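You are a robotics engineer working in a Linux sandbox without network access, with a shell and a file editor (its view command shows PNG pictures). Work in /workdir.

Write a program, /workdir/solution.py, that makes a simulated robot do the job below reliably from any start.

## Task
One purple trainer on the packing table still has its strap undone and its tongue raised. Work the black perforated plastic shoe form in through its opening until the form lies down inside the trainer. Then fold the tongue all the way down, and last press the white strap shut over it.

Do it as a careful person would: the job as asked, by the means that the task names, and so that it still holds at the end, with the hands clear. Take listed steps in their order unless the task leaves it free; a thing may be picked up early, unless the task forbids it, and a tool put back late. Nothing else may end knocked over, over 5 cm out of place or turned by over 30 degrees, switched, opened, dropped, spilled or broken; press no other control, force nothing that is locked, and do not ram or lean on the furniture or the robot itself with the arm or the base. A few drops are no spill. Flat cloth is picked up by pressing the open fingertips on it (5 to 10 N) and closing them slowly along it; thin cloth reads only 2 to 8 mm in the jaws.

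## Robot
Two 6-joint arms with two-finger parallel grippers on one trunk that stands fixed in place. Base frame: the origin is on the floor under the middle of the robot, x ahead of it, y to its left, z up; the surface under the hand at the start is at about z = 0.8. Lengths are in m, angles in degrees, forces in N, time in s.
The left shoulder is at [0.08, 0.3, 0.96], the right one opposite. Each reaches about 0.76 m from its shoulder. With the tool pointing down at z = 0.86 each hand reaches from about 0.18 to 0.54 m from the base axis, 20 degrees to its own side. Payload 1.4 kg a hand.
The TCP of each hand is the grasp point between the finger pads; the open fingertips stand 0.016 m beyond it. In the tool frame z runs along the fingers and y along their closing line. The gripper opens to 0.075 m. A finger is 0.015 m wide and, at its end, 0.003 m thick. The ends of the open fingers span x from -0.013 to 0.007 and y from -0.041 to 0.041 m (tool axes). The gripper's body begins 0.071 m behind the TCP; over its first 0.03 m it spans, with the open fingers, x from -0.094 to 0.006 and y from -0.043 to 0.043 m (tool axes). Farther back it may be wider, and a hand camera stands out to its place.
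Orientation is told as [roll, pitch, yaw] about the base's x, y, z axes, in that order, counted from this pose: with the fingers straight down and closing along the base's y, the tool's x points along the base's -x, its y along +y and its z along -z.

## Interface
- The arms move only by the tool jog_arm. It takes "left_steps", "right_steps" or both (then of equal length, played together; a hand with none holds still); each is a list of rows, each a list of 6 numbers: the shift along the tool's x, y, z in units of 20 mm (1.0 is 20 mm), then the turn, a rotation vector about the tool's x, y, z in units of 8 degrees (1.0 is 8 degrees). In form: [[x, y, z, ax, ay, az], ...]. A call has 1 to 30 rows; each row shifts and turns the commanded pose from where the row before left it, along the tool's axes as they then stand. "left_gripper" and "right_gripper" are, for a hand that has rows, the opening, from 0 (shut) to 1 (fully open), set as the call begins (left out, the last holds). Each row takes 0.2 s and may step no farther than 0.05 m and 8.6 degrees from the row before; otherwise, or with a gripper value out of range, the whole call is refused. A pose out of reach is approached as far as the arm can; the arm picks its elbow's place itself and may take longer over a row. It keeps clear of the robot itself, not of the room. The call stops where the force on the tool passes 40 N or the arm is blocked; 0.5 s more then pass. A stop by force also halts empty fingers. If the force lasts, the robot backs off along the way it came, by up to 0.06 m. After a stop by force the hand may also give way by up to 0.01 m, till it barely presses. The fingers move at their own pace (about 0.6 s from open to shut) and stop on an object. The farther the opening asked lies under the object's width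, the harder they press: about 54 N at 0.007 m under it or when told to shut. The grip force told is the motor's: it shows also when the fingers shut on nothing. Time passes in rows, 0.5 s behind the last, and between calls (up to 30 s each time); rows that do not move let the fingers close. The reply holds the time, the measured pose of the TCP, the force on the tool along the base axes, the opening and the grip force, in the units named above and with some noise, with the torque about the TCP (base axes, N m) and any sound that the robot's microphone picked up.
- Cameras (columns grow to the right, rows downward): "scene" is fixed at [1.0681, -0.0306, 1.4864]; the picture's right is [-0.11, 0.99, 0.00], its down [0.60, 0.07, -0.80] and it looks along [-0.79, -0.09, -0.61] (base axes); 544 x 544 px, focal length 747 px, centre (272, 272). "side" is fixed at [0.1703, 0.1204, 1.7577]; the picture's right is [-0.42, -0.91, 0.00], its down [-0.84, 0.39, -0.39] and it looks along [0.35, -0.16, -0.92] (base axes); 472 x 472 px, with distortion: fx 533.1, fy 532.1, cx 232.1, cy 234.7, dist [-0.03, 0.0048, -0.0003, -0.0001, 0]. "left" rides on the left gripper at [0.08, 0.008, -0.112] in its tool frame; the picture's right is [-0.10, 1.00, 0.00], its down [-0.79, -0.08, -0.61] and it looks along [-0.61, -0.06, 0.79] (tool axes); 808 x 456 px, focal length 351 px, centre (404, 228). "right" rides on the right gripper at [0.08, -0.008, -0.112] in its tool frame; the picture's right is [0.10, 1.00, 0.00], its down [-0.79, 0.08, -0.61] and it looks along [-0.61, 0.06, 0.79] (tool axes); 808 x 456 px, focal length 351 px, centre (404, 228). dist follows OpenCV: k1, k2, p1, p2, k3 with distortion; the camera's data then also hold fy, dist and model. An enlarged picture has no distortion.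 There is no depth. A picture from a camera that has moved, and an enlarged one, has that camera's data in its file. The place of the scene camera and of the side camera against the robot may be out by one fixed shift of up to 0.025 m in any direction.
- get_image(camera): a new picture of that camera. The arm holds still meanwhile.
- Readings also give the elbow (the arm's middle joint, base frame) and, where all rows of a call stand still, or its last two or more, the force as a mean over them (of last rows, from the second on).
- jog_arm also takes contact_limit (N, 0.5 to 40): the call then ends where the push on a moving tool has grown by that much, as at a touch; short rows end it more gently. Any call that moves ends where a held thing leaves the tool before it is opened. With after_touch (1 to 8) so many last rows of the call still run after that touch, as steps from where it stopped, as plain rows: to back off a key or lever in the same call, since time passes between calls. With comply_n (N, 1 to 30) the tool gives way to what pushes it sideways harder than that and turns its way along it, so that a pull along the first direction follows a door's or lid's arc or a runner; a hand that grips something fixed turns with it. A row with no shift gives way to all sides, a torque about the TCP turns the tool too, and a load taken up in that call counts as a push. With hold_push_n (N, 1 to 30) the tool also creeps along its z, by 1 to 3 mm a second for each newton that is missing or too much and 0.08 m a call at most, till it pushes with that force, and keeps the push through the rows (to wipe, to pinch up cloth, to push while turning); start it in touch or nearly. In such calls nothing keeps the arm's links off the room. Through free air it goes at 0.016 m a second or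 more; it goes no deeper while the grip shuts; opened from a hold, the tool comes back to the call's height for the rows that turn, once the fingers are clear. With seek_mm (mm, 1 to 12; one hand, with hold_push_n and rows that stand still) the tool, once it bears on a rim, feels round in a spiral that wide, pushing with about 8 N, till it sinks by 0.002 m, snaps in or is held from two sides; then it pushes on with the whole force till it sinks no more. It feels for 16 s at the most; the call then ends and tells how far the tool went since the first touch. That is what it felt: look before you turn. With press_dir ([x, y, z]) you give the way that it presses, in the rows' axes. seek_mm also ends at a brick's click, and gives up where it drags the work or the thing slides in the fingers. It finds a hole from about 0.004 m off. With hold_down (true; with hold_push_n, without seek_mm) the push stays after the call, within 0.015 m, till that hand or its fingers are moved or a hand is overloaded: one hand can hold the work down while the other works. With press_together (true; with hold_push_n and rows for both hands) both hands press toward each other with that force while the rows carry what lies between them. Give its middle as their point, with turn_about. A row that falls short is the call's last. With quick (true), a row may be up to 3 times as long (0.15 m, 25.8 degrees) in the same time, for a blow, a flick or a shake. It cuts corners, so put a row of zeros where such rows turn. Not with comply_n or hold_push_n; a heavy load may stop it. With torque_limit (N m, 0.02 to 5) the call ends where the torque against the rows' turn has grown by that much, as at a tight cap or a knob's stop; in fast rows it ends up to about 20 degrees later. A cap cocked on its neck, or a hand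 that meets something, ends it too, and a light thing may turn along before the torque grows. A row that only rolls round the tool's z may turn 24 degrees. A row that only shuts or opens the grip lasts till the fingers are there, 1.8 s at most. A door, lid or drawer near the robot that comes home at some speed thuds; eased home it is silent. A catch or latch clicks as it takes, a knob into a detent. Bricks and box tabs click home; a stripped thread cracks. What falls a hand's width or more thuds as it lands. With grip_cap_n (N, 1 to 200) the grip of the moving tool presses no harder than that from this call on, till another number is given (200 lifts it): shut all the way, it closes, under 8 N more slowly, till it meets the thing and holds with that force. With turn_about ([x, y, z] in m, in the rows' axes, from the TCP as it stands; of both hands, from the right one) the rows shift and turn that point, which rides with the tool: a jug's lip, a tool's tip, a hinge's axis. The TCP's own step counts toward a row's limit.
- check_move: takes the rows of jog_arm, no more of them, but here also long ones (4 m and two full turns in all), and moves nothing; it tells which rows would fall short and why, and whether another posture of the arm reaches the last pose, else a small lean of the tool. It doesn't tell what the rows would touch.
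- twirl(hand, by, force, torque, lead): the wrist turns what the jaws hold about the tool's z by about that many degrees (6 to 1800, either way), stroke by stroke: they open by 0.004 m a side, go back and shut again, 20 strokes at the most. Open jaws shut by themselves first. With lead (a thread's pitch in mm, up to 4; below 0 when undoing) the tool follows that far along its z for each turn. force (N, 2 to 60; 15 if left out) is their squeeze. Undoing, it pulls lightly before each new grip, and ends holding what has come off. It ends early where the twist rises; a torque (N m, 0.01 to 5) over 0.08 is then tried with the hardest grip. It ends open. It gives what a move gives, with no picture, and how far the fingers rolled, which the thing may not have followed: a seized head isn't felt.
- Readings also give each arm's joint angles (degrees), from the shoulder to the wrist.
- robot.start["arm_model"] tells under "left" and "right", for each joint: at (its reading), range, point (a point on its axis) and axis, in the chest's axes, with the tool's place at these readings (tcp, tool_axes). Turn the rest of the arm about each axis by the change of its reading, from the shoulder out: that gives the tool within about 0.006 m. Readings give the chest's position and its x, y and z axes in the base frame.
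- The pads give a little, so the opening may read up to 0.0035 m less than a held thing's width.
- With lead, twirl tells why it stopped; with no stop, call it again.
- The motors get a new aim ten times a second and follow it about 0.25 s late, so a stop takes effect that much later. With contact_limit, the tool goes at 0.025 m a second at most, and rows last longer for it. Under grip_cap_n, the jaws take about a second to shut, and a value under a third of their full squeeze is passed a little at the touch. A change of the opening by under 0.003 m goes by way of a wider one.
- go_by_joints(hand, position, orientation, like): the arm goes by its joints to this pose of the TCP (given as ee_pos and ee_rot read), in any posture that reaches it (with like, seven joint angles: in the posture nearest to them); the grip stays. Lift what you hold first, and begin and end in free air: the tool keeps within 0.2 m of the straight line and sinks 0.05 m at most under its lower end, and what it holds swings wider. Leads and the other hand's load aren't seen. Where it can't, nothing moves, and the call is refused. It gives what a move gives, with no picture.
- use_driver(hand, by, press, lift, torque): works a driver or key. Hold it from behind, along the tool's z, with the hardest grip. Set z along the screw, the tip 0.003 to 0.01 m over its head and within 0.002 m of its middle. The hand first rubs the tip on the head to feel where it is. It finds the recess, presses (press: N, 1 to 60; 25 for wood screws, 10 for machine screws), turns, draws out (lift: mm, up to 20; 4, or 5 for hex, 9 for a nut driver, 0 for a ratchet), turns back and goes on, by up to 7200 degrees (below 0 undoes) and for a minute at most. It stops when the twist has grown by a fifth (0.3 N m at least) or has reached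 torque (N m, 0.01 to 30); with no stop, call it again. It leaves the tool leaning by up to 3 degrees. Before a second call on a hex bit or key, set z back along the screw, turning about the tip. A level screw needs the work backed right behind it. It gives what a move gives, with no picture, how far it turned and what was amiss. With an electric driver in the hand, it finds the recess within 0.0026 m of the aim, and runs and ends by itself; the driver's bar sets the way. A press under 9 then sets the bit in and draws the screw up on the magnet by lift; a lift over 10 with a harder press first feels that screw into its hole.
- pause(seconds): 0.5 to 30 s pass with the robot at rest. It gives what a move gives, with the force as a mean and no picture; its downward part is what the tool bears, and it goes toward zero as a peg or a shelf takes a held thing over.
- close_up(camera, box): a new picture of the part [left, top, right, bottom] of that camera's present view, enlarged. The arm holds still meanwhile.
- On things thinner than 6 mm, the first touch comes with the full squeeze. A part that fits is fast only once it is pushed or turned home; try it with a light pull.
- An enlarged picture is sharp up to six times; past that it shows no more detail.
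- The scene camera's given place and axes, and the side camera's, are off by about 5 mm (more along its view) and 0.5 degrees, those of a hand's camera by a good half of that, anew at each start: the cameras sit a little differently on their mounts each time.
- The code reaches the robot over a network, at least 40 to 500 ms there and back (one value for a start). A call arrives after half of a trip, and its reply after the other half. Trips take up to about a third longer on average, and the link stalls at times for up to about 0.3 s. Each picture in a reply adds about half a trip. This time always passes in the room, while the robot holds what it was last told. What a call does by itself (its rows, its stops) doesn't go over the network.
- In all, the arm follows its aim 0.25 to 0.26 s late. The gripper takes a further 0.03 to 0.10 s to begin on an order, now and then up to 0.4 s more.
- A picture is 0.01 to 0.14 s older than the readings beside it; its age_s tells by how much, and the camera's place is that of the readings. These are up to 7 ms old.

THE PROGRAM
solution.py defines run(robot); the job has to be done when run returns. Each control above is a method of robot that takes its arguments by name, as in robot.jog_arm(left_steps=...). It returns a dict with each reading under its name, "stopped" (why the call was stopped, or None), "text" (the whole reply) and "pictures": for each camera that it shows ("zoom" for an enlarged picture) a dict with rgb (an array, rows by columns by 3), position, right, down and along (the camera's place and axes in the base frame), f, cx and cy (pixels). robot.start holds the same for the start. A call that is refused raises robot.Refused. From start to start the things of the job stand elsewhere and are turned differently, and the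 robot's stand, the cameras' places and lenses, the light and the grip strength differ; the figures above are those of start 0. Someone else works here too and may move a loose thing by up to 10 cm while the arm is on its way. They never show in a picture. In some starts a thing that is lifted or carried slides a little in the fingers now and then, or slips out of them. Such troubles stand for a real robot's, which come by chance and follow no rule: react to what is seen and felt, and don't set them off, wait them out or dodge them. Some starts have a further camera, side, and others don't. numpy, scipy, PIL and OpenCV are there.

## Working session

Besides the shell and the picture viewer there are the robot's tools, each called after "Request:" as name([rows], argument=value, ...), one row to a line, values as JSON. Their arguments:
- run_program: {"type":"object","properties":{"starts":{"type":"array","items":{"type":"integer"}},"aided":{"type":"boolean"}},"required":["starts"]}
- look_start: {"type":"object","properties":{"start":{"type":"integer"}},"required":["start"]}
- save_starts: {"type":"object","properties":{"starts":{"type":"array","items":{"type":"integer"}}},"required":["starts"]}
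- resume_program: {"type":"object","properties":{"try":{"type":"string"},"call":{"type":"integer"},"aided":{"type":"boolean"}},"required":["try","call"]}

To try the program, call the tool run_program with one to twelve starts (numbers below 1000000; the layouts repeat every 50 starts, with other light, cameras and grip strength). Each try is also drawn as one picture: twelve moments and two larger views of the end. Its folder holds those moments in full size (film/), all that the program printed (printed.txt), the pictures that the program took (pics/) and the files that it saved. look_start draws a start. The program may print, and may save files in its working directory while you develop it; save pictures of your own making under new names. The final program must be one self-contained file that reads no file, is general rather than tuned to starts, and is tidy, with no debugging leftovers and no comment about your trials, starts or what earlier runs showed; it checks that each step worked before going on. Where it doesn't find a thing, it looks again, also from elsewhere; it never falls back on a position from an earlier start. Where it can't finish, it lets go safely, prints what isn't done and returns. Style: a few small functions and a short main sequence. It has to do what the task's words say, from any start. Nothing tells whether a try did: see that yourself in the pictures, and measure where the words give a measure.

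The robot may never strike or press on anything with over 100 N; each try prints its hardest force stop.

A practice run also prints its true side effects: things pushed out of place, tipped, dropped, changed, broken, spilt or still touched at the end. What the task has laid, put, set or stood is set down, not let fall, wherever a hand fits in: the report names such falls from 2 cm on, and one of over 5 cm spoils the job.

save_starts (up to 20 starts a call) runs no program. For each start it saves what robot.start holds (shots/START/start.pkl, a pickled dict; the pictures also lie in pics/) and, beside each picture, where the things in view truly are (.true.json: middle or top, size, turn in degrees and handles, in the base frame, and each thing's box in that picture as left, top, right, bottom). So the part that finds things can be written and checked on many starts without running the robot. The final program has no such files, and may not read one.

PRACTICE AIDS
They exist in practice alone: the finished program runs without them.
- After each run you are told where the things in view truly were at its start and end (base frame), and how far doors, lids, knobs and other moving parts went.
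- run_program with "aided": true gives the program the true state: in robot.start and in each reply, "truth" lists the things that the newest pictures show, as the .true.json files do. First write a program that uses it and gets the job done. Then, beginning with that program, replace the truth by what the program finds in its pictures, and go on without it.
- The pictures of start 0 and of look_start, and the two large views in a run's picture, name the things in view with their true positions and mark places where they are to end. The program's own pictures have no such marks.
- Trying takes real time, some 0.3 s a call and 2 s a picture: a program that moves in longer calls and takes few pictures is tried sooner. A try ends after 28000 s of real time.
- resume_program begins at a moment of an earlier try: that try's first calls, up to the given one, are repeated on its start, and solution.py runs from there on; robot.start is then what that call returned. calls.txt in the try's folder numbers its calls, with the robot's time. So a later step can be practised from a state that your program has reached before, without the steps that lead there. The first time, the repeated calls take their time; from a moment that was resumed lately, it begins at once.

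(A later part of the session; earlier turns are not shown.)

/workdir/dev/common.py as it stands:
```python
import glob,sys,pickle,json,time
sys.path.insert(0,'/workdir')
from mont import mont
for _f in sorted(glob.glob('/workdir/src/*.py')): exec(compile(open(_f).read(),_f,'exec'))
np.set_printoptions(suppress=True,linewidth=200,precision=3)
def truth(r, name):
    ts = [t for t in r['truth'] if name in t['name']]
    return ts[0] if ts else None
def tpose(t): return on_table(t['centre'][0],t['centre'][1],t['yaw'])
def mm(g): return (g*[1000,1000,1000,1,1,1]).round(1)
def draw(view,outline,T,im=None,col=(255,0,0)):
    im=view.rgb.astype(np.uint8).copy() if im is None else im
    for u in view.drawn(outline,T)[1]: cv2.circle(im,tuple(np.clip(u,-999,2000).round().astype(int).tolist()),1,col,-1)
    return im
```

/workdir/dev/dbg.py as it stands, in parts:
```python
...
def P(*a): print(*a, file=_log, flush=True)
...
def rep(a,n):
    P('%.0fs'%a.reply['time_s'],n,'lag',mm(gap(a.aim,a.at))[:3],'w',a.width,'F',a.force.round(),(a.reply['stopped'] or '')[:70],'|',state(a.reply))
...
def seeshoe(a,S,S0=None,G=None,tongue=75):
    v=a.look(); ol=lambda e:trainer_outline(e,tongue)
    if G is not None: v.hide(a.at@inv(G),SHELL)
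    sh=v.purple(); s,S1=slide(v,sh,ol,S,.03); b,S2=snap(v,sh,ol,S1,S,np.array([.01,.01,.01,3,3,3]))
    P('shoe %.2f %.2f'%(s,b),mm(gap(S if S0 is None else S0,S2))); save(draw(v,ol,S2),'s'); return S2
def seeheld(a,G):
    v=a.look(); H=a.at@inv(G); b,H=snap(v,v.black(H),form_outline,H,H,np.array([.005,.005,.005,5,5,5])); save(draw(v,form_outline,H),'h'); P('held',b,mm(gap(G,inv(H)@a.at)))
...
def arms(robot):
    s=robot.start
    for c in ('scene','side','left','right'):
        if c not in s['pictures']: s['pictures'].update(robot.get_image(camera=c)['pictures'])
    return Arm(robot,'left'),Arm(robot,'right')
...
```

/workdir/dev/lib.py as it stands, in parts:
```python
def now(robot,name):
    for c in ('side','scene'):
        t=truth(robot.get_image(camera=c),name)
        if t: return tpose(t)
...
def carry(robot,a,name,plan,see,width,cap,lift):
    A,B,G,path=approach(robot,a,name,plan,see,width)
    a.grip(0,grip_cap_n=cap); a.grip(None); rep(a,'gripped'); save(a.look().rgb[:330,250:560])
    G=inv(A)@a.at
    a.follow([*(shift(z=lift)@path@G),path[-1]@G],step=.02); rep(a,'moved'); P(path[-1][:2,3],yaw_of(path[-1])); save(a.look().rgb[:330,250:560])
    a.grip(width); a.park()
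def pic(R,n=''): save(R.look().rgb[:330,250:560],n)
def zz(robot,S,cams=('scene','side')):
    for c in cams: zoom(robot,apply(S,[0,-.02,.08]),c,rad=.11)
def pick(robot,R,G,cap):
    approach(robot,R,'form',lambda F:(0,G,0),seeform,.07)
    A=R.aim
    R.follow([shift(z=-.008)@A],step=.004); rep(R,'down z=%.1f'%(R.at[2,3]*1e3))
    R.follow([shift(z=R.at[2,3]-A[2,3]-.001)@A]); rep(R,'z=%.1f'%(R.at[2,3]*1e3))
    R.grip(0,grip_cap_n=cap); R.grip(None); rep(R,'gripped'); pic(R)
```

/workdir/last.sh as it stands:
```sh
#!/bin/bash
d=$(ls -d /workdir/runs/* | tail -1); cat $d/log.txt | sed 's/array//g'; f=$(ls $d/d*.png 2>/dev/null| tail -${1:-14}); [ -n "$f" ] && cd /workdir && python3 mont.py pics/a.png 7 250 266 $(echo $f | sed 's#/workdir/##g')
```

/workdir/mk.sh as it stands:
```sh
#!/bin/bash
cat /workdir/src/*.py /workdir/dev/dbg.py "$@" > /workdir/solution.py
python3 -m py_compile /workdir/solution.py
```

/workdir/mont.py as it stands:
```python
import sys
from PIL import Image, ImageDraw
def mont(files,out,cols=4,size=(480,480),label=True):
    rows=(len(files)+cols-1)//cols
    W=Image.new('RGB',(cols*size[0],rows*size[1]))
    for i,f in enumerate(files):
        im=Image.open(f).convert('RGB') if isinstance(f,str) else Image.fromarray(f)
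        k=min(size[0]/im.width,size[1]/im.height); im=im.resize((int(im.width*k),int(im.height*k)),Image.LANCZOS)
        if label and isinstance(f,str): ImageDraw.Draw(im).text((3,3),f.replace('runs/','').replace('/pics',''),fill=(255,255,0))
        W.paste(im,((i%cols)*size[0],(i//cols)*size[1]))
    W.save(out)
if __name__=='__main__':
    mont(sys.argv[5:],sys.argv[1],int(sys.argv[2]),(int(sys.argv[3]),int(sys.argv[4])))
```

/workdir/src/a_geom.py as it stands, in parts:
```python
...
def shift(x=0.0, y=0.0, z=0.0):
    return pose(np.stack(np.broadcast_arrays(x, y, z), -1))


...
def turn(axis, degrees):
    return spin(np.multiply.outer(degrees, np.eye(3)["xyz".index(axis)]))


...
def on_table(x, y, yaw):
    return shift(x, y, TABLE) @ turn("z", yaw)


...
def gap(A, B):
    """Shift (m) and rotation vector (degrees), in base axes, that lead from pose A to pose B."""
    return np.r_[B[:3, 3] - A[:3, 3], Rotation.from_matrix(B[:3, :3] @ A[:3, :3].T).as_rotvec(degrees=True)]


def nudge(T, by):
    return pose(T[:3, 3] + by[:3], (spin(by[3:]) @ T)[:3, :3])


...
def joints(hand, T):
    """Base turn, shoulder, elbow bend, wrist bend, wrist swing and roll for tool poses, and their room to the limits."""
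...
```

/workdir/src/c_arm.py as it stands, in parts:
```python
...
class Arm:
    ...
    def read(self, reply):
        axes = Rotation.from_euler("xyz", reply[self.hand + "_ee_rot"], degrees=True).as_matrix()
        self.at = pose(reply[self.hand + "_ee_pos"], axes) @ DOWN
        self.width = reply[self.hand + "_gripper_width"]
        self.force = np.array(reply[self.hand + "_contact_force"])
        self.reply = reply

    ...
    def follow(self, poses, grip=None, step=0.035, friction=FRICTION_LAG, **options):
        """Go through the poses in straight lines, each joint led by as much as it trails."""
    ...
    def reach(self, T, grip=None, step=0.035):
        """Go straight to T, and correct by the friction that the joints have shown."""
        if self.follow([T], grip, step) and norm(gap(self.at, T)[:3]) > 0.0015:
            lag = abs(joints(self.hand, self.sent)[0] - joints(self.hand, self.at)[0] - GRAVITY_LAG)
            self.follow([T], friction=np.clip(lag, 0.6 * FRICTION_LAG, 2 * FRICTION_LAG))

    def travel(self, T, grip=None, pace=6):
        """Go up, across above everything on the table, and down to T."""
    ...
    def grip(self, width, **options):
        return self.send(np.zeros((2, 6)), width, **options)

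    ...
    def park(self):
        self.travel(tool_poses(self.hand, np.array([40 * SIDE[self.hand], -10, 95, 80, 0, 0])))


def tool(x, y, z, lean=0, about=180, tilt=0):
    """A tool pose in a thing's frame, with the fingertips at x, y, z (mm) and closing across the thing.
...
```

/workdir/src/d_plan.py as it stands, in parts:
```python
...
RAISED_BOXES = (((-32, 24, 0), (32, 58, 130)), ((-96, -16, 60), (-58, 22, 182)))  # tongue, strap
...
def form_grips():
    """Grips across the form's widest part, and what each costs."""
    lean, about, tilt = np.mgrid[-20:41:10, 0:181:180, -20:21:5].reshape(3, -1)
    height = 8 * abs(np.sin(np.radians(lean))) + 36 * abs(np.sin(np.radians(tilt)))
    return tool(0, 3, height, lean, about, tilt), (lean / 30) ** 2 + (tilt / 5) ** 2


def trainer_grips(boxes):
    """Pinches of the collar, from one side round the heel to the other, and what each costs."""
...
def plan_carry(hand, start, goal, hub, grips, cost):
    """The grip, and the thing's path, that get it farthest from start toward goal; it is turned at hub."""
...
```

```bash
cd /workdir && ./last.sh
```

```text
form 0.69 0.93 [-1.7  3.4  6.1  0.8  0.1  0.4]
form 0.71 0.86 [-2.   3.4  5.6  1.9 -0.1  0.7]
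100s at form lag [3.8 3.7 5. ] w 0.0698 F [-11.  -3.   2.]  | shoe [0.503, -0.226, 0.852] 102.0 t0 form [178. -15.  18.] y-80 t0 [0.799, 0.836]
101s down z=820.1 lag [4.  3.6 4.4] w 0.0698 F [-2.  0.  1.]  | shoe [0.503, -0.226, 0.852] 102.0 t0 form [178. -15.  18.] y-80 t0 [0.799, 0.836]
102s z=821.4 lag [2.  3.4 2.3] w 0.0698 F [-6. -1. -1.]  | shoe [0.503, -0.226, 0.852] 102.0 t0 form [178. -15.  18.] y-80 t0 [0.799, 0.836]
106s gripped lag [3.3 3.3 2.4] w 0.052 F [ 2.  1. -0.]  | shoe [0.503, -0.226, 0.852] 102.0 t0 form [178. -19.  18.] y-81 t0 [0.8, 0.837]
116s over lag [2.5 3.7 0.7] w 0.052 F [-6. -2. -1.]  | shoe [0.503, -0.226, 0.852] 102.0 t0 form [  4. -26. 176.] y-2 t66 [0.919, 1.032]
held 0.90625 [ 0.3  4.8 -2.9  0.5 -1.4  0.6]
shoe 0.42 0.67 [-0.8 -2.2  2.   0.2 -0.6  1.4]
shoe 0.43 0.71 [-0.2 -4.1  2.2  0.  -1.2  1.7]
([[-0.236, -0.971, -0.021,  0.503],
       [ 0.972, -0.237, -0.001, -0.23 ],
       [-0.005, -0.021,  1.   ,  0.802],
       [ 0.   ,  0.   ,  0.   ,  1.   ]])
122s 40 lag [3.3 2.1 0.7] w 0.052 F [9. 3. 2.]  | shoe [0.503, -0.226, 0.852] 102.0 t0 form [  1. -31. 133.] y0 t67 [0.877, 0.989]
124s 28 lag [3.7 2.4 0. ] w 0.052 F [6. 1. 0.]  | shoe [0.503, -0.226, 0.852] 102.0 t0 form [ -1. -26. 122.] y0 t67 [0.865, 0.978]
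125s 20 lag [5.  2.8 2.7] w 0.052 F [6. 2. 0.]  | shoe [0.503, -0.226, 0.852] 102.0 t0 form [ -0. -25. 117.] y0 t67 [0.86, 0.973]
127s 12 lag [5.8 3.4 4.2] w 0.052 F [6. 2. 1.]  | shoe [0.503, -0.226, 0.852] 102.0 t0 form [  0. -23. 112.] y0 t66 [0.855, 0.968] co 4.5 ci 3.7
128s 6 lag [6.1 3.9 4.9] w 0.052 F [ 4.  1. -0.]  | shoe [0.503, -0.226, 0.852] 102.0 t0 form [  1. -22. 107.] y0 t63 [0.851, 0.963] co 6.8 ci 4.9
130s open lag [5.2 3.4 3.3] w 0.058 F [5. 1. 1.]  | shoe [0.503, -0.226, 0.852] 102.0 t0 form [ -0. -21. 107.] y0 t63 [0.851, 0.963] co 6.1 ci 5.6
132s out lag [2.7 2.8 2. ] w 0.058 F [-6. -1. -2.]  | shoe [0.503, -0.226, 0.852] 102.0 t0 form [ -0. -21. 107.] y0 t63 [0.851, 0.963] co 6.1 ci 5.6
```

View /workdir/pics/a.png

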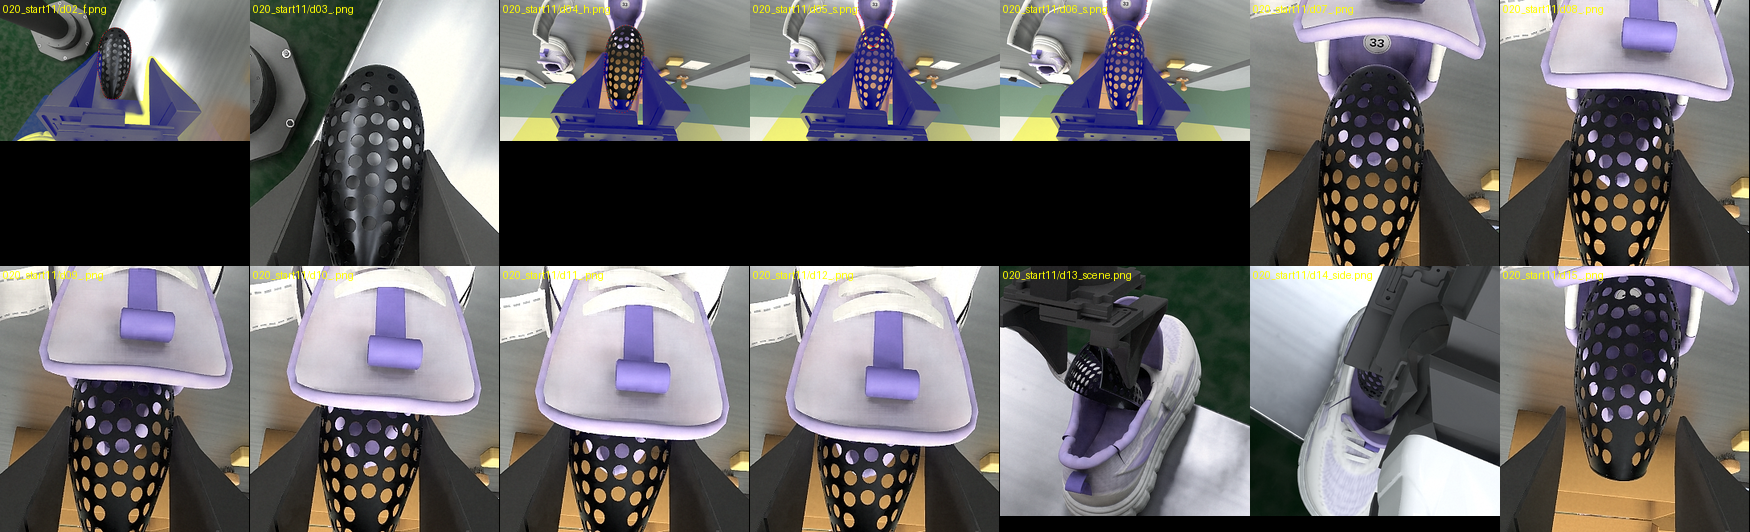

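```bash
cd /workdir && tail -3 runs/020_start11/calls.txt; cat > dev/e11.py <<'E'
def run(robot):
    L,R=arms(robot)
    G=tool(0,0,4,-35)
    S0=now(robot,'right trainer')
    S=nudge(S0,np.array([-.0002,-.0041,.0022,0,-1.2,1.7]))
    def at(cy,p,d): return shift(0,cy/1e3,.083)@turn('x',-p)@shift(y=-d/1e3)@G
    R.reach(S@at(-30,65,60)); R.grip(.037,grip_cap_n=8); rep(R,'fork'); pic(R)
    for y,z in ((-44,125),(-38,112),(-38,98),(-38,84),(-38,70),(-38,58),(-38,48)):
        ok=R.follow([S@tool(0,y,z,np.interp(z,[60,120],[18,30]))],step=.004)
        rep(R,z); pic(R)
        if not ok: break
    R.grip(.01); rep(R,'shut'); pic(R)
    R.follow([S@tool(0,-35,100,15)],step=.008); rep(R,'out'); pic(R)
    R.follow([S@tool(0,-35,130,20)],step=.008); rep(R,'out'); pic(R)
    zz(robot,S0)
E
./mk.sh dev/lib.py dev/e11.py
```

```text
80 131.9 s close_up
81 132.1 s close_up
82 132.3 s get_image
```

Request:
resume_program(try="020_start11", call=77, aided=true)

```text
start 11: the program ran to its end; ended at 157 s after 31 calls; force stops 0; side effects: shoe p was pushed out of place; picture: runs/021_start11/film.png
truly, at the start (base frame, m): small shoe form middle [0.529, 0.102, 0.818], turned 89.0 degrees; small purple right trainer middle [0.565, -0.19, 0.852], turned -90.0 degrees; shoe tongue middle [0.598, -0.191, 0.903], turned to 75.0 degrees (shut 0.0, open 75.0); hook-and-loop strap middle [0.568, -0.131, 0.882], turned to 88.0 degrees (shut 0.0, open 88.0); outer side of the collar middle [0.531, -0.219, 0.871], turned to -0.0 degrees (shut 0.0, open 28.0); inner side of the collar middle [0.531, -0.162, 0.871], turned to -0.0 degrees (shut 0.0, open 28.0); strap end middle [0.569, -0.11, 0.936], turned to 70.4 degrees (shut 0.0, open 70.0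); check card middle [0.78, 0.19, 0.8], turned -88.0 degrees; crepe rubber block middle [0.76, 0.06, 0.81], turned -78.0 degrees
truly, at the end (base frame, m): small shoe form middle [0.538, -0.218, 0.871], turned 101.0 degrees; small purple right trainer middle [0.508, -0.225, 0.852], turned 101.0 degrees; shoe tongue middle [0.476, -0.231, 0.903], turned to 75.0 degrees (shut 0.0, open 75.0); hook-and-loop strap middle [0.517, -0.284, 0.882], turned to 88.0 degrees (shut 0.0, open 88.0); inner side of the collar middle [0.547, -0.249, 0.872], turned to 14.2 degrees (shut 0.0, open 28.0); outer side of the collar middle [0.535, -0.187, 0.871], turned to 13.4 degrees (shut 0.0, open 28.0); strap end middle [0.521, -0.304, 0.936], turned to 70.4 degrees (shut 0.0, open 70.0); outer side of the collar middle [0.815, -0.379, 0.871], turned to -0.0 degrees (shut 0.0, open 28.0); strap end middle [0.852, -0.373, 0.869], turned to -0.0 degrees (shut 0.0, open 70.0); inner side of the collar middle [0.82, -0.435, 0.871], turned to -0.0 degrees (shut 0.0, open 28.0); shoe tongue middle [0.847, -0.405, 0.879], turned to -0.0 degrees (shut 0.0, open 75.0); small purple left trainer middle [0.851, -0.405, 0.852], turned -86.0 degrees; hook-and-loop strap middle [0.855, -0.422, 0.883], turned to -0.0 degrees (shut 0.0, open 88.0); crepe rubber block middle [0.76, 0.06, 0.81], turned -78.0 degrees; shoe box middle [0.91, -0.16, 0.855], turned -180.0 degrees
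truly, parts that move: shoe tongue turns from 0 (shut) to 75 (open) degrees: 75 at the start, 75 to 75 on the way, 75 at the end; hook-and-loop strap turns from 0 (shut) to 88 (open) degrees: 88 at the start, 88 to 88 on the way, 88 at the end; outer side of the collar turns from 0 (shut) to 28 (open) degrees: -0 at the start, -0 to -0 on the way, -0 at the end; inner side of the collar turns from 0 (shut) to 28 (open) degrees: -0 at the start, -0 to 13.1 on the way, 13.1 at the end; strap end turns from 0 (shut) to 70 (open) degrees: 70.4 at the start, 70.4 to 70.4 on the way, 70.4 at the end; outer side of the collar turns from 0 (shut) to 28 (open) degrees: -0 at the start, -0 to -0 on the way, -0 at the end; strap end turns from 0 (shut) to 70 (open) degrees: 70.4 at the start, 70.4 to 70.4 on the way, 70.4 at the end; outer side of the collar turns from 0 (shut) to 28 (open) degrees: -0 at the start, -0 to -0 on the way, -0 at the end
```

```bash
cd /workdir && ./last.sh
```

```text
136s fork lag [-0.9 -0.6 -2.5] w 0.038 F [-4. -1. -1.]  | shoe [0.503, -0.226, 0.852] 102.0 t0 form [ -0. -21. 107.] y0 t63 [0.851, 0.963] co 6.1 ci 5.6
138s 125 lag [-1.5 -0.3  2.8] w 0.0369 F [8. 0. 2.]  | shoe [0.503, -0.226, 0.852] 102.0 t0 form [ -1. -18. 104.] y-1 t64 [0.847, 0.961] co 5.4 ci 6.3
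140s 112 lag [-0.3  0.1  4.7] w 0.0367 F [4. 1. 3.]  | shoe [0.503, -0.226, 0.852] 102.0 t0 form [ -1. -15.  93.] y2 t67 [0.835, 0.95] co 6.5 ci 6.6
142s 98 lag [-1.8  0.2  4.7] w 0.0367 F [-5. -2. -0.]  | shoe [0.503, -0.226, 0.852] 102.0 t0 form [ -1. -13.  78.] y0 t69 [0.82, 0.935] co 5.2 ci 9.1
144s 84 lag [ 3.3  0.8 14.7] w 0.0371 F [-9. -1.  1.]  | shoe [0.503, -0.226, 0.852] 102.0 t0 form [ -1. -18.  77.] y0 t64 [0.82, 0.935] co 7.5 ci 13.1
146s 70 lag [ 9.9  4.1 23.4] w 0.0373 F [-2. -0.  5.]  | shoe [0.503, -0.226, 0.852] 102.0 t0 form [ -0. -25.  76.] y1 t56 [0.82, 0.931] co 14.5 ci 13.9
149s 58 lag [16.4  5.2 30.2] w 0.0374 F [-3. -0.  6.]  | shoe [0.503, -0.226, 0.852] 102.0 t0 form [  1. -30.  73.] y1 t49 [0.821, 0.926] co 16.0 ci 14.3
152s 48 lag [19.   6.2 35.8] w 0.0378 F [-2.  1.  9.]  | shoe [0.503, -0.226, 0.852] 102.0 t0 form [  0. -32.  72.] y0 t45 [0.821, 0.922] co 15.7 ci 14.3
153s shut lag [18.8  6.  35.6] w 0.0378 F [-1. -1.  8.]  | shoe [0.503, -0.226, 0.852] 102.0 t0 form [  0. -32.  71.] y0 t44 [0.821, 0.922] co 14.2 ci 14.4
155s out lag [0. 0. 0.] w 0.0275 F [-1.  0.  2.] stopped in row 3 (right hand): the held thing left the tool; the comma | shoe [0.502, -0.227, 0.852] 102.0 t0 form [  1. -32.  71.] y-1 t44 [0.821, 0.921] co 13.3 ci 14.4
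156s out lag [ 0.8  0.2 -1.1] w 0.0101 F [-4. -0. -2.]  | shoe [0.508, -0.225, 0.852] 101.0 t0 form [  1. -31.  71.] y0 t44 [0.821, 0.921] co 13.4 ci 14.2
```

View /workdir/pics/a.png

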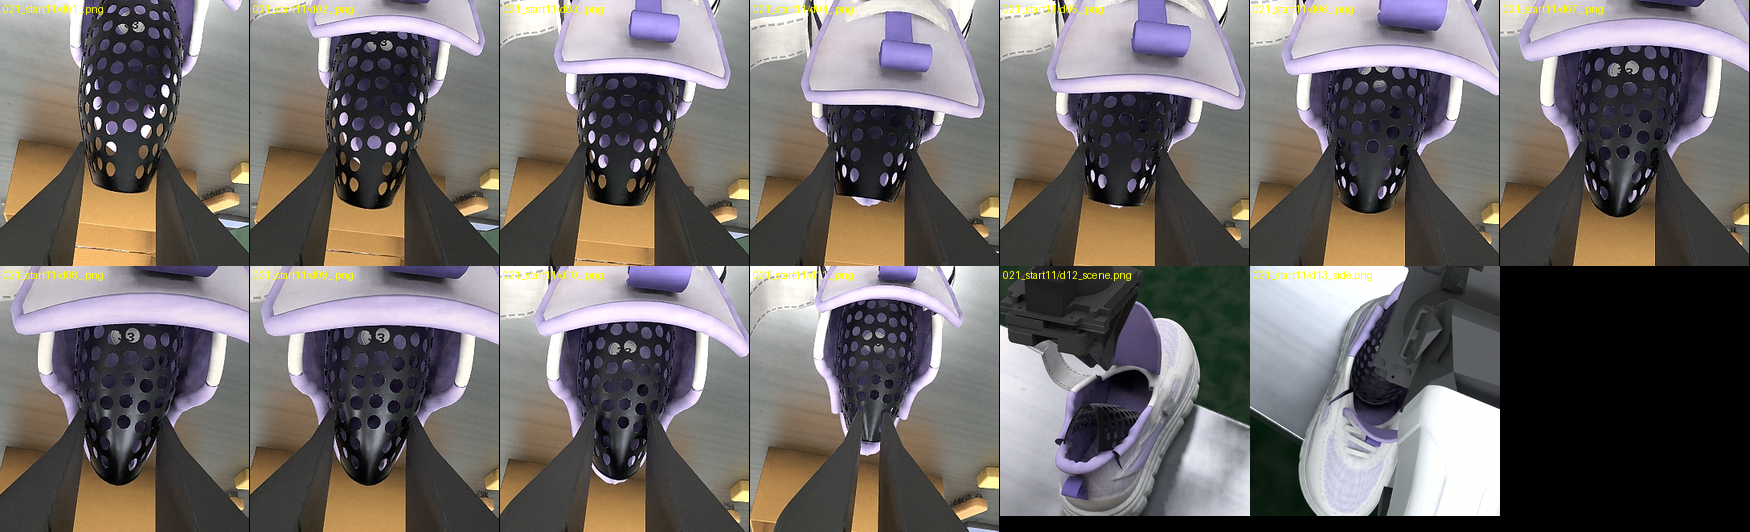

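```bash
cd /workdir && python3 - <<'E'
exec(open('dev/common.py').read())
import os
fs=[]
for s in range(20):
    T=json.load(open(glob.glob(f'shots/{s}/pics/*scene.true.json')[0]))['things']
    c=[t['centre'][:2] for t in T if t['name']=='check card']
    p=pickle.load(open(f'shots/{s}/start.pkl','rb'))
    print(s,c,{k:np.round(v['position'],2).tolist() for k,v in p['pictures'].items() if k in('scene','side')})
    fs+=glob.glob(f'shots/{s}/pics/*side.png')
mont('pics/a.png',5,330,330,fs[:10]) if 0 else os.system('python3 mont.py pics/a.png 5 330 330 '+' '.join(fs[:10]))
E
```

```text
0 [[0.73, 0.19]] {'scene': [1.07, -0.03, 1.49], 'side': [0.17, 0.12, 1.76]}
1 [[0.73, 0.24]] {'scene': [0.91, -0.44, 1.4], 'side': [0.31, -0.15, 1.76]}
2 [[0.73, 0.19]] {'scene': [1.18, -0.1, 1.44], 'side': [0.62, -0.17, 1.82]}
3 [[0.68, 0.14]] {'scene': [0.85, 0.42, 1.54], 'side': [0.7, -0.15, 1.8]}
4 [[0.78, 0.14]] {'scene': [1.11, -0.36, 1.47], 'side': [0.37, -0.01, 1.8]}
5 [[0.73, 0.19]] {'scene': [1.1, 0.32, 1.48], 'side': [0.26, 0.15, 1.77]}
6 [[0.73, 0.14]] {'scene': [0.45, -0.46, 1.68], 'side': [0.64, -0.16, 2.16]}
7 [[0.73, 0.19]] {'scene': [0.24, -0.43, 1.63], 'side': [0.53, 0.13, 1.76]}
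8 [[0.68, 0.14]] {'scene': [0.6, -0.66, 1.56], 'side': [0.57, 0.14, 1.82]}
9 [[0.73, 0.24]] {'scene': [0.66, -0.45, 1.59], 'side': [0.23, 0.13, 1.75]}
10 [[0.73, 0.19]] {'scene': [1.05, 0.22, 1.41], 'side': [0.49, -0.13, 1.79]}
11 [[0.78, 0.19]] {'scene': [0.95, 0.18, 1.61], 'side': [0.31, -0.12, 1.76]}
12 [[0.78, 0.19]] {'scene': [0.96, -0.16, 1.67], 'side': [0.25, 0.08, 1.78]}
13 [[0.73, 0.14]] {'scene': [0.38, 0.52, 1.59], 'side': [0.7, -0.14, 1.78]}
14 [[0.73, 0.24]] {'scene': [-0.02, -0.55, 1.92], 'side': [0.45, 0.26, 1.79]}
15 [[0.73, 0.19]] {'scene': [1.09, -0.18, 1.5], 'side': [0.53, -0.16, 1.78]}
16 [[0.73, 0.19]] {'scene': [1.06, 0.16, 1.49], 'side': [0.38, -0.19, 1.81]}
17 [[0.73, 0.19]] {'scene': [0.03, -0.28, 1.61], 'side': [0.68, 0.22, 1.75]}
18 [[0.68, 0.14]] {'scene': [0.88, -0.44, 1.57], 'side': [0.34, 0.03, 1.82]}
19 [[0.73, 0.24]] {'scene': [1.06, 0.28, 1.45], 'side': [0.52, -0.18, 1.77]}
```

View /workdir/pics/a.png

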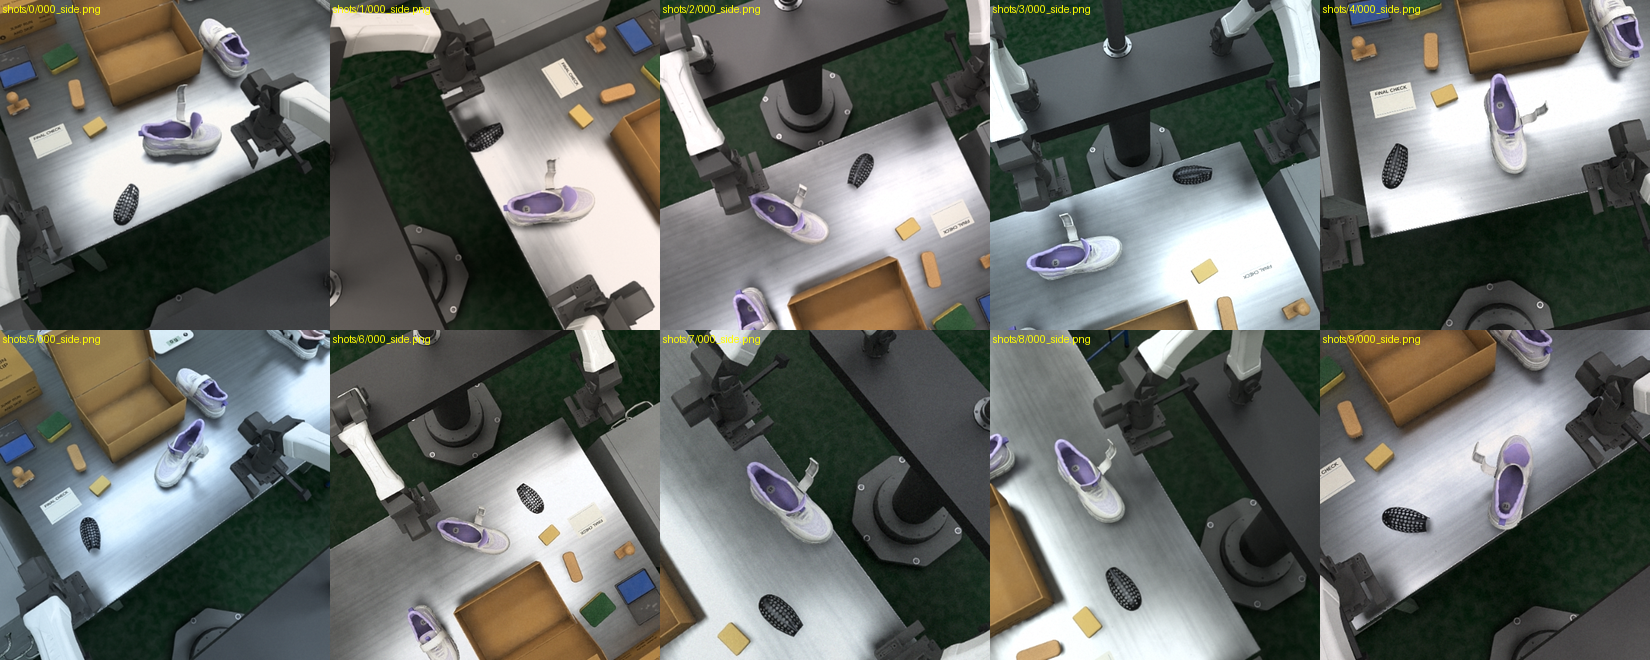

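```bash
cd /workdir && cat > dev/t5.py <<'E'
exec(open('dev/common.py').read())
for x,y in ((.495,-.3),(.51,-.3),(.495,-.27)):
  for a,n in (((0,-35,165,30),'look'),((0,-35,165,10),'look2'),((0,-47,141,30),'fork'),((0,-67,130,5),'back'),((0,-35,95,-5),'in'),((0,-30,50,10),'down'),((0,65,150,10),'tongue'),((-110,3,130,0),'strap'),((-110,3,190,0),'strapup'),((25,3,80,0),'press')):
    print(x,y,n,[[int(joints('right',on_table(x,y,yaw)@tool(*a,tilt=t))[1]) for yaw in (-10,0,10,20)] for t in (0,5,10)])
print(on_table(0,0,0)@tool(0,0,0,0,tilt=10))
E
python3 dev/t5.py
```

```text
0.495 -0.3 look [[-11, -2, 5, 13], [-1, 6, 14, 21], [7, 15, 23, 29]]
0.495 -0.3 look2 [[-2, -2, -2, -2], [6, 7, 8, 8], [15, 16, 17, 17]]
0.495 -0.3 fork [[-2, 4, 12, 19], [6, 13, 21, 27], [14, 22, 29, 35]]
0.495 -0.3 back [[8, 5, 3, -1], [16, 15, 13, 10], [25, 23, 22, 19]]
0.495 -0.3 in [[17, 13, 8, 3], [25, 21, 17, 13], [30, 30, 26, 21]]
0.495 -0.3 down [[23, 24, 25, 26], [22, 33, 34, 34], [22, 33, 42, 42]]
0.495 -0.3 tongue [[-6, -1, 3, 6], [4, 8, 12, 15], [9, 17, 20, 23]]
0.495 -0.3 strap [[19, 18, 18, 17], [21, 24, 24, 22], [20, 31, 30, 28]]
0.495 -0.3 strapup [[5, 5, 4, 3], [11, 11, 10, 9], [17, 17, 16, 14]]
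0.495 -0.3 press [[14, 13, 12, 10], [23, 23, 21, 20], [23, 32, 30, 28]]
0.51 -0.3 look [[-18, -7, 1, 10], [-4, 3, 12, 19], [4, 13, 21, 28]]
0.51 -0.3 look2 [[-7, -7, -8, -11], [4, 4, 4, 4], [13, 14, 15, 14]]
0.51 -0.3 fork [[-6, 1, 9, 16], [3, 11, 18, 25], [12, 20, 27, 33]]
0.51 -0.3 back [[5, 2, -2, -11], [14, 12, 9, 5], [23, 21, 19, 16]]
0.51 -0.3 in [[14, 10, 4, -2], [23, 19, 15, 9], [30, 28, 24, 18]]
0.51 -0.3 down [[21, 21, 22, 23], [22, 30, 31, 32], [22, 33, 40, 40]]
0.51 -0.3 tongue [[-13, -5, 0, 4], [0, 5, 9, 13], [9, 15, 18, 21]]
0.51 -0.3 strap [[18, 18, 17, 16], [21, 24, 23, 22], [20, 30, 29, 27]]
0.51 -0.3 strapup [[4, 4, 3, 2], [11, 10, 9, 8], [17, 17, 16, 14]]
0.51 -0.3 press [[11, 9, 7, 5], [21, 20, 18, 16], [22, 29, 28, 26]]
0.495 -0.27 look [[-15, -6, 1, 9], [-4, 3, 11, 18], [3, 12, 20, 27]]
0.495 -0.27 look2 [[-3, -2, -2, -2], [6, 7, 7, 8], [14, 16, 17, 17]]
0.495 -0.27 fork [[-5, 1, 9, 16], [3, 10, 18, 25], [9, 19, 26, 33]]
0.495 -0.27 back [[8, 6, 4, 0], [17, 15, 13, 11], [25, 24, 22, 20]]
0.495 -0.27 in [[18, 14, 10, 5], [26, 23, 19, 15], [26, 31, 27, 23]]
0.495 -0.27 down [[19, 24, 24, 25], [18, 29, 33, 34], [18, 29, 39, 42]]
0.495 -0.27 tongue [[-8, -3, 1, 5], [2, 6, 10, 14], [5, 15, 19, 22]]
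0.495 -0.27 strap [[16, 18, 18, 17], [15, 25, 24, 23], [15, 29, 30, 29]]
0.495 -0.27 strapup [[5, 5, 4, 3], [11, 11, 10, 9], [15, 17, 16, 15]]
0.495 -0.27 press [[15, 13, 12, 10], [19, 23, 22, 20], [19, 29, 31, 29]]
[[ 0.     0.985  0.174 -0.003]
 [ 1.    -0.    -0.     0.002]
 [ 0.     0.174 -0.985  0.816]
 [ 0.     0.     0.     1.   ]]
```

```bash
cd /workdir && cat > dev/e12.py <<'E'
def run(robot):
    L,R=arms(robot); L.park(); R.park()
    W=on_table(.495,-.30,10)
    carry(robot,R,'right trainer',lambda S:plan_carry('right',S,W,W,*trainer_grips(RAISED_BOXES)),seeshoe,.036,5,.001)
    carry(robot,L,'form',lambda F:min((plan_carry('left',F,on_table(.475,-.02,y),on_table(.5,.08,0),*form_grips()) for y in (22,-130)),key=lambda p:p[0]),seeform,.07,5,.006)
    G=tool(0,0,4,-35)
    pick(robot,R,G,8)
    S0=now(robot,'right trainer')
    def at(cy,p,d): return shift(0,cy/1e3,.083)@turn('x',-p)@shift(y=-d/1e3)@G
    R.travel(S0@tool(0,-35,165,20,tilt=5),pace=4); rep(R,'over')
    if R.width<.045: return
    seeheld(R,G); S=seeshoe(R,S0,S0,G)
    R.reach(S@at(-30,58,62)); S=seeshoe(R,S,S0,G); R.reach(S@at(-30,58,62)); P(repr(gap(S0,S).round(4).tolist()))
    for d in (40,20,12,6):
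        ok=R.follow([S@at(-30,58,d)],step=.004)
        rep(R,d); pic(R)
        if not ok: break
    R.grip(.058); rep(R,'open'); pic(R)
    R.reach(S@at(-30,58,58)); R.grip(.037,grip_cap_n=8); rep(R,'fork'); pic(R)
    for y,z,l in ((-62,124,8),(-50,112,5),(-38,100,2),(-28,88,0),(-26,74,0),(-26,60,5)):
        ok=R.follow([S@tool(0,y,z,l)],step=.004)
        rep(R,z); pic(R)
        if not ok: break
    R.follow([S@tool(0,-40,110,5)],step=.008); rep(R,'out'); pic(R)
    zz(robot,S0)
E
./mk.sh dev/lib.py dev/e12.py
```

```text
(no output)
```

Request:
run_program(starts=[8], aided=true)

```text
start 8: the program ran to its end; ended at 161 s after 87 calls; force stops 0; side effects: none; picture: runs/022_start8/film.png
truly, at the start (base frame, m): small shoe form middle [0.555, -0.015, 0.818], turned 7.0 degrees; small purple right trainer middle [0.511, -0.279, 0.852], turned 10.0 degrees; shoe tongue middle [0.506, -0.246, 0.903], turned to 75.0 degrees (shut 0.0, open 75.0); hook-and-loop strap middle [0.452, -0.287, 0.882], turned to 88.0 degrees (shut 0.0, open 88.0); strap end middle [0.432, -0.29, 0.936], turned to 70.4 degrees (shut 0.0, open 70.0); inner side of the collar middle [0.49, -0.317, 0.871], turned to -0.0 degrees (shut 0.0, open 28.0); outer side of the collar middle [0.545, -0.307, 0.871], turned to -0.0 degrees (shut 0.0, open 28.0); check card middle [0.68, 0.14, 0.8], turned -88.0 degrees; top drawer middle [0.612, 0.53, 0.661], slid to 0.0 (shut 0.0, open 0.415); crepe rubber block middle [0.66, 0.01, 0.81], turned -78.0 degrees; outer side of the collar middle [0.715, -0.429, 0.871], turned to -0.0 degrees (shut 0.0, open 28.0)
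truly, at the end (base frame, m): small shoe form middle [0.511, -0.298, 0.867], turned 3.0 degrees; small purple right trainer middle [0.51, -0.296, 0.852], turned 4.0 degrees; shoe tongue middle [0.509, -0.263, 0.903], turned to 75.0 degrees (shut 0.0, open 75.0); hook-and-loop strap middle [0.451, -0.297, 0.882], turned to 87.5 degrees (shut 0.0, open 88.0); inner side of the collar middle [0.484, -0.332, 0.871], turned to 4.9 degrees (shut 0.0, open 28.0); outer side of the collar middle [0.542, -0.327, 0.871], turned to 3.2 degrees (shut 0.0, open 28.0); strap end middle [0.431, -0.298, 0.936], turned to 70.0 degrees (shut 0.0, open 70.0); outer side of the collar middle [0.715, -0.429, 0.871], turned to -0.0 degrees (shut 0.0, open 28.0); strap end middle [0.752, -0.423, 0.869], turned to -0.0 degrees (shut 0.0, open 70.0); inner side of the collar middle [0.72, -0.485, 0.871], turned to -0.0 degrees (shut 0.0, open 28.0); shoe tongue middle [0.747, -0.455, 0.879], turned to -0.0 degrees (shut 0.0, open 75.0); small purple left trainer middle [0.751, -0.455, 0.852], turned -86.0 degrees; hook-and-loop strap middle [0.755, -0.472, 0.883], turned to -0.0 degrees (shut 0.0, open 88.0); shoe box middle [0.81, -0.21, 0.855], turned -180.0 degrees; crepe rubber block middle [0.66, 0.01, 0.81], turned -78.0 degrees
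truly, parts that move: shoe tongue turns from 0 (shut) to 75 (open) degrees: 75 at the start, 75 to 75 on the way, 75 at the end; hook-and-loop strap turns from 0 (shut) to 88 (open) degrees: 88 at the start, 87.3 to 88 on the way, 87.3 at the end; strap end turns from 0 (shut) to 70 (open) degrees: 70.4 at the start, 69.8 to 70.4 on the way, 69.8 at the end; inner side of the collar turns from 0 (shut) to 28 (open) degrees: -0 at the start, -0 to -0 on the way, -0 at the end; outer side of the collar turns from 0 (shut) to 28 (open) degrees: -0 at the start, -0 to -0 on the way, -0 at the end; top drawer slides from 0 (shut) to 415 (open) mm: 0 at the start, 0 to 0 on the way, 0 at the end; outer side of the collar turns from 0 (shut) to 28 (open) degrees: -0 at the start, -0 to -0 on the way, -0 at the end; outer side of the collar turns from 0 (shut) to 28 (open) degrees: -0 at the start, -0 to -0 on the way, -0 at the end
```

```bash
cd /workdir && ./last.sh
```

```text
shoe 0.63 0.93 [-4.   0.7 -3.8 -0.6  0.4  1.8]
shoe 0.63 0.90 [-4.1  1.  -2.6 -0.7  0.6  2.1]
26s at right trainer lag [ 0.8 -0.8  1.8] w 0.036 F [-8.  1. -1.]  | shoe [0.511, -0.279, 0.852] 10.0 t0 form [ 89. 252.  18.] y-3 t0 [0.799, 0.836]
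30s gripped lag [ 1.3 -0.5  1.2] w 0.0143 F [-4. -0. -0.]  | shoe [0.51, -0.279, 0.852] 9.0 t1 form [ 86. 254.  18.] y-2 t0 [0.799, 0.836]
34s moved lag [0.9 1.7 2. ] w 0.008 F [0. 1. 0.]  | shoe [0.499, -0.295, 0.86] 9.0 t16 form [ 99. 268.  18.] y-2 t0 [0.799, 0.836]
[ 0.495 -0.3  ] 9.999999999999998
form 0.73 0.95 [ 1.5 -6.9  1.9  0.5  0.1  3.4]
form 1.00 0.92 [ 2.7 -6.4  2.6  0.4 -0.4  3.8]
61s at form lag [-0.2 -0.9  0.5] w 0.07 F [-6.  2.  0.]  | shoe [0.51, -0.296, 0.852] 4.0 t0 form [ 64. 277.  18.] y3 t0 [0.799, 0.836] st 87.3 se 69.8
66s gripped lag [-0.4 -1.3  0.6] w 0.0528 F [-1.  1.  0.]  | shoe [0.51, -0.296, 0.852] 4.0 t0 form [ 66. 277.  18.] y2 t1 [0.799, 0.837] st 87.3 se 69.8
71s moved lag [-0.3  0.4  2.2] w 0.0528 F [ 1. -1.  1.]  | shoe [0.51, -0.296, 0.852] 4.0 t0 form [-12. 279.  18.] y16 t1 [0.799, 0.837] st 87.3 se 69.8
[ 0.475 -0.02 ] 22.0
form 0.80 1.00 [-2.7  3.7 -3.  -0.   0.   1.3]
form 0.83 0.90 [-3.   4.1 -2.9  0.6  0.9  1.5]
102s at form lag [ 2.1 -0.1  3.2] w 0.0703 F [-2. -1.  2.]  | shoe [0.51, -0.296, 0.852] 4.0 t0 form [-12. 279.  18.] y16 t0 [0.799, 0.836] st 87.3 se 69.8
103s down z=816.2 lag [1.6 1.8 9. ] w 0.07 F [-1. -1.  4.]  | shoe [0.51, -0.296, 0.852] 4.0 t0 form [-12. 279.  18.] y16 t0 [0.799, 0.836] st 87.3 se 69.8
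104s z=817.0 lag [ 2.2 -0.1  1.8] w 0.0703 F [ 8.  3. -0.]  | shoe [0.51, -0.296, 0.852] 4.0 t0 form [-12. 279.  18.] y16 t0 [0.799, 0.836] st 87.3 se 69.8
108s gripped lag [ 0.5 -0.5  2. ] w 0.0528 F [4. 1. 0.]  | shoe [0.51, -0.296, 0.852] 4.0 t0 form [-13. 280.  18.] y16 t0 [0.8, 0.837] st 87.3 se 69.8
118s over lag [ 0.8 -3.2  0.9] w 0.0525 F [5. 1. 3.]  | shoe [0.51, -0.296, 0.852] 4.0 t0 form [  1. -26. 177.] y0 t56 [0.92, 1.034] st 87.3 se 69.8
held 0.8648648648648649 [-0.   2.   1.5 -0.7 -1.   0.1]
shoe 0.38 0.52 [-3.5 -2.  -2.8  0.1  0.1  0. ]
shoe 0.38 0.62 [-4.4 -2.2 -2.6 -0.6  0.3  0.6]
[-0.0044, -0.0022, -0.0026, -0.5982, 0.3145, 0.5732]
126s 40 lag [ 1.2 -1.1 -2.8] w 0.0525 F [ 6. -1.  0.]  | shoe [0.51, -0.296, 0.852] 4.0 t0 form [ -2. -39. 123.] y0 t59 [0.868, 0.979] st 87.3 se 69.8
129s 20 lag [ 2.8 -2.5  1.6] w 0.0525 F [10.  0.  2.]  | shoe [0.51, -0.296, 0.852] 4.0 t0 form [ -0. -31. 111.] y0 t59 [0.855, 0.966] st 87.3 se 69.8 co 6.6 ci 7.3
131s 12 lag [ 2.8 -1.4  0.5] w 0.0525 F [ 2. -1.  2.]  | shoe [0.51, -0.296, 0.852] 4.0 t0 form [ -1. -26. 104.] y0 t57 [0.849, 0.959] st 87.3 se 69.9 co 6.4 ci 7.8
133s 6 lag [ 2.7 -2.1  1.6] w 0.0525 F [8. 1. 2.]  | shoe [0.51, -0.296, 0.852] 4.0 t0 form [ -1. -23. 100.] y0 t57 [0.845, 0.955] st 87.4 se 69.9 co 5.9 ci 9.6
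136s open lag [ 2.9 -2.2  1.6] w 0.0574 F [2. 0. 1.]  | shoe [0.51, -0.296, 0.852] 4.0 t0 form [-1.  2. 69.] y5 t106 [0.813, 0.925] st 87.4 se 69.9 co 11.0 ci 13.5
141s fork lag [-0.2  1.3 -5. ] w 0.0367 F [2. 1. 1.]  | shoe [0.51, -0.296, 0.852] 4.0 t0 form [ 2. -1. 68.] y-1 t107 [0.812, 0.925] st 87.5 se 70.0 co 4.3 ci 3.7
143s 124 lag [-0.5 -0.6 -0.5] w 0.0367 F [-8.  1. -2.]  | shoe [0.51, -0.296, 0.852] 4.0 t0 form [ 2. -1. 68.] y-1 t107 [0.812, 0.925] st 87.5 se 70.0 co 4.3 ci 3.7
146s 112 lag [ 1.3 -1.4  0.2] w 0.0367 F [ 1. -0.  2.]  | shoe [0.51, -0.296, 0.852] 4.0 t0 form [ 2. -1. 68.] y-1 t107 [0.812, 0.925] st 87.5 se 70.0 co 4.3 ci 3.7
149s 100 lag [ 2.3 -1.1  1.1] w 0.0367 F [ 6. -2.  1.]  | shoe [0.51, -0.296, 0.852] 4.0 t0 form [ 2. -1. 68.] y-1 t107 [0.812, 0.925] st 87.5 se 70.0 co 4.3 ci 3.7
151s 88 lag [ 1.6 -1.8  1. ] w 0.0367 F [ 9. -2.  0.]  | shoe [0.51, -0.296, 0.852] 4.0 t0 form [ 2. -1. 68.] y-1 t107 [0.812, 0.925] st 87.5 se 70.0 co 4.3 ci 3.7
154s 74 lag [ 1.6 -0.4  0.7] w 0.0367 F [ 6. -2.  0.]  | shoe [0.51, -0.296, 0.852] 4.0 t0 form [ 1. -1. 68.] y-1 t107 [0.812, 0.925] st 87.5 se 70.0 co 3.2 ci 4.7
156s 60 lag [ 4.2 -2.1  7.8] w 0.0364 F [ 7. -2.  3.]  | shoe [0.51, -0.296, 0.852] 4.0 t0 form [ 1. -1. 67.] y0 t108 [0.811, 0.923] st 87.5 se 70.0 co 6.3 ci 2.5
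159s out lag [ 0.3 -1.9  0.6] w 0.0367 F [-6.  1. -2.]  | shoe [0.51, -0.296, 0.852] 4.0 t0 form [ 1. -2. 67.] y-1 t109 [0.811, 0.924] st 87.5 se 70.0 co 3.2 ci 4.9
```

View /workdir/pics/a.png

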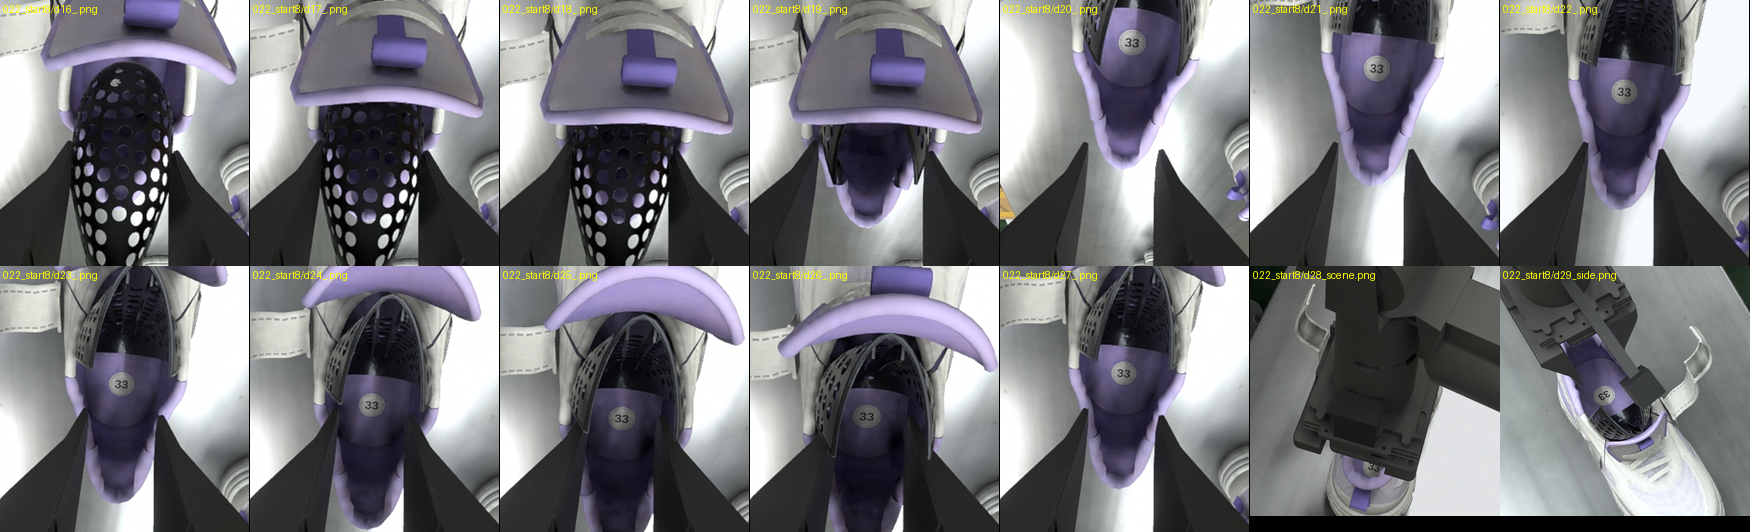

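```bash
cd /workdir && grep -n " 1[23][0-9]\.[0-9] s" runs/022_start8/calls.txt | cut -d: -f2 | paste - - - -; cat > dev/e13.py <<'E'
def run(robot):
    L,R=arms(robot)
    S0=now(robot,'right trainer')
    S=nudge(S0,np.array([-0.0044, -0.0022, -0.0026, -0.5982, 0.3145, 0.5732]))
    for y,z,l in ((-38,102,22),(-31,92,18),(-25,84,14),(-20,76,10),(-16,68,5),(-12,60,2)):
        ok=R.follow([S@tool(0,y,z,l)],step=.004)
        rep(R,z); pic(R)
        if not ok: break
    zz(robot,S0,['side'])
    R.grip(.058); rep(R,'open'); pic(R)
    R.follow([S@tool(0,-20,78,8)],step=.008); rep(R,'out'); pic(R)
    R.follow([S@tool(0,-30,110,8)],step=.008); rep(R,'out'); pic(R)
    zz(robot,S0)
E
./mk.sh dev/lib.py dev/e13.py
```

```text
54 121.2 s jog_arm	55 121.7 s get_image	56 123.2 s jog_arm	57 124.3 s jog_arm
58 126.3 s jog_arm	59 126.7 s get_image	60 128.9 s jog_arm	61 129.3 s get_image
62 131.2 s jog_arm	63 131.6 s get_image	64 133.4 s jog_arm	65 133.8 s get_image
66 135.6 s jog_arm	67 136.1 s get_image	68 137.7 s jog_arm	69 138.8 s jog_arm
```

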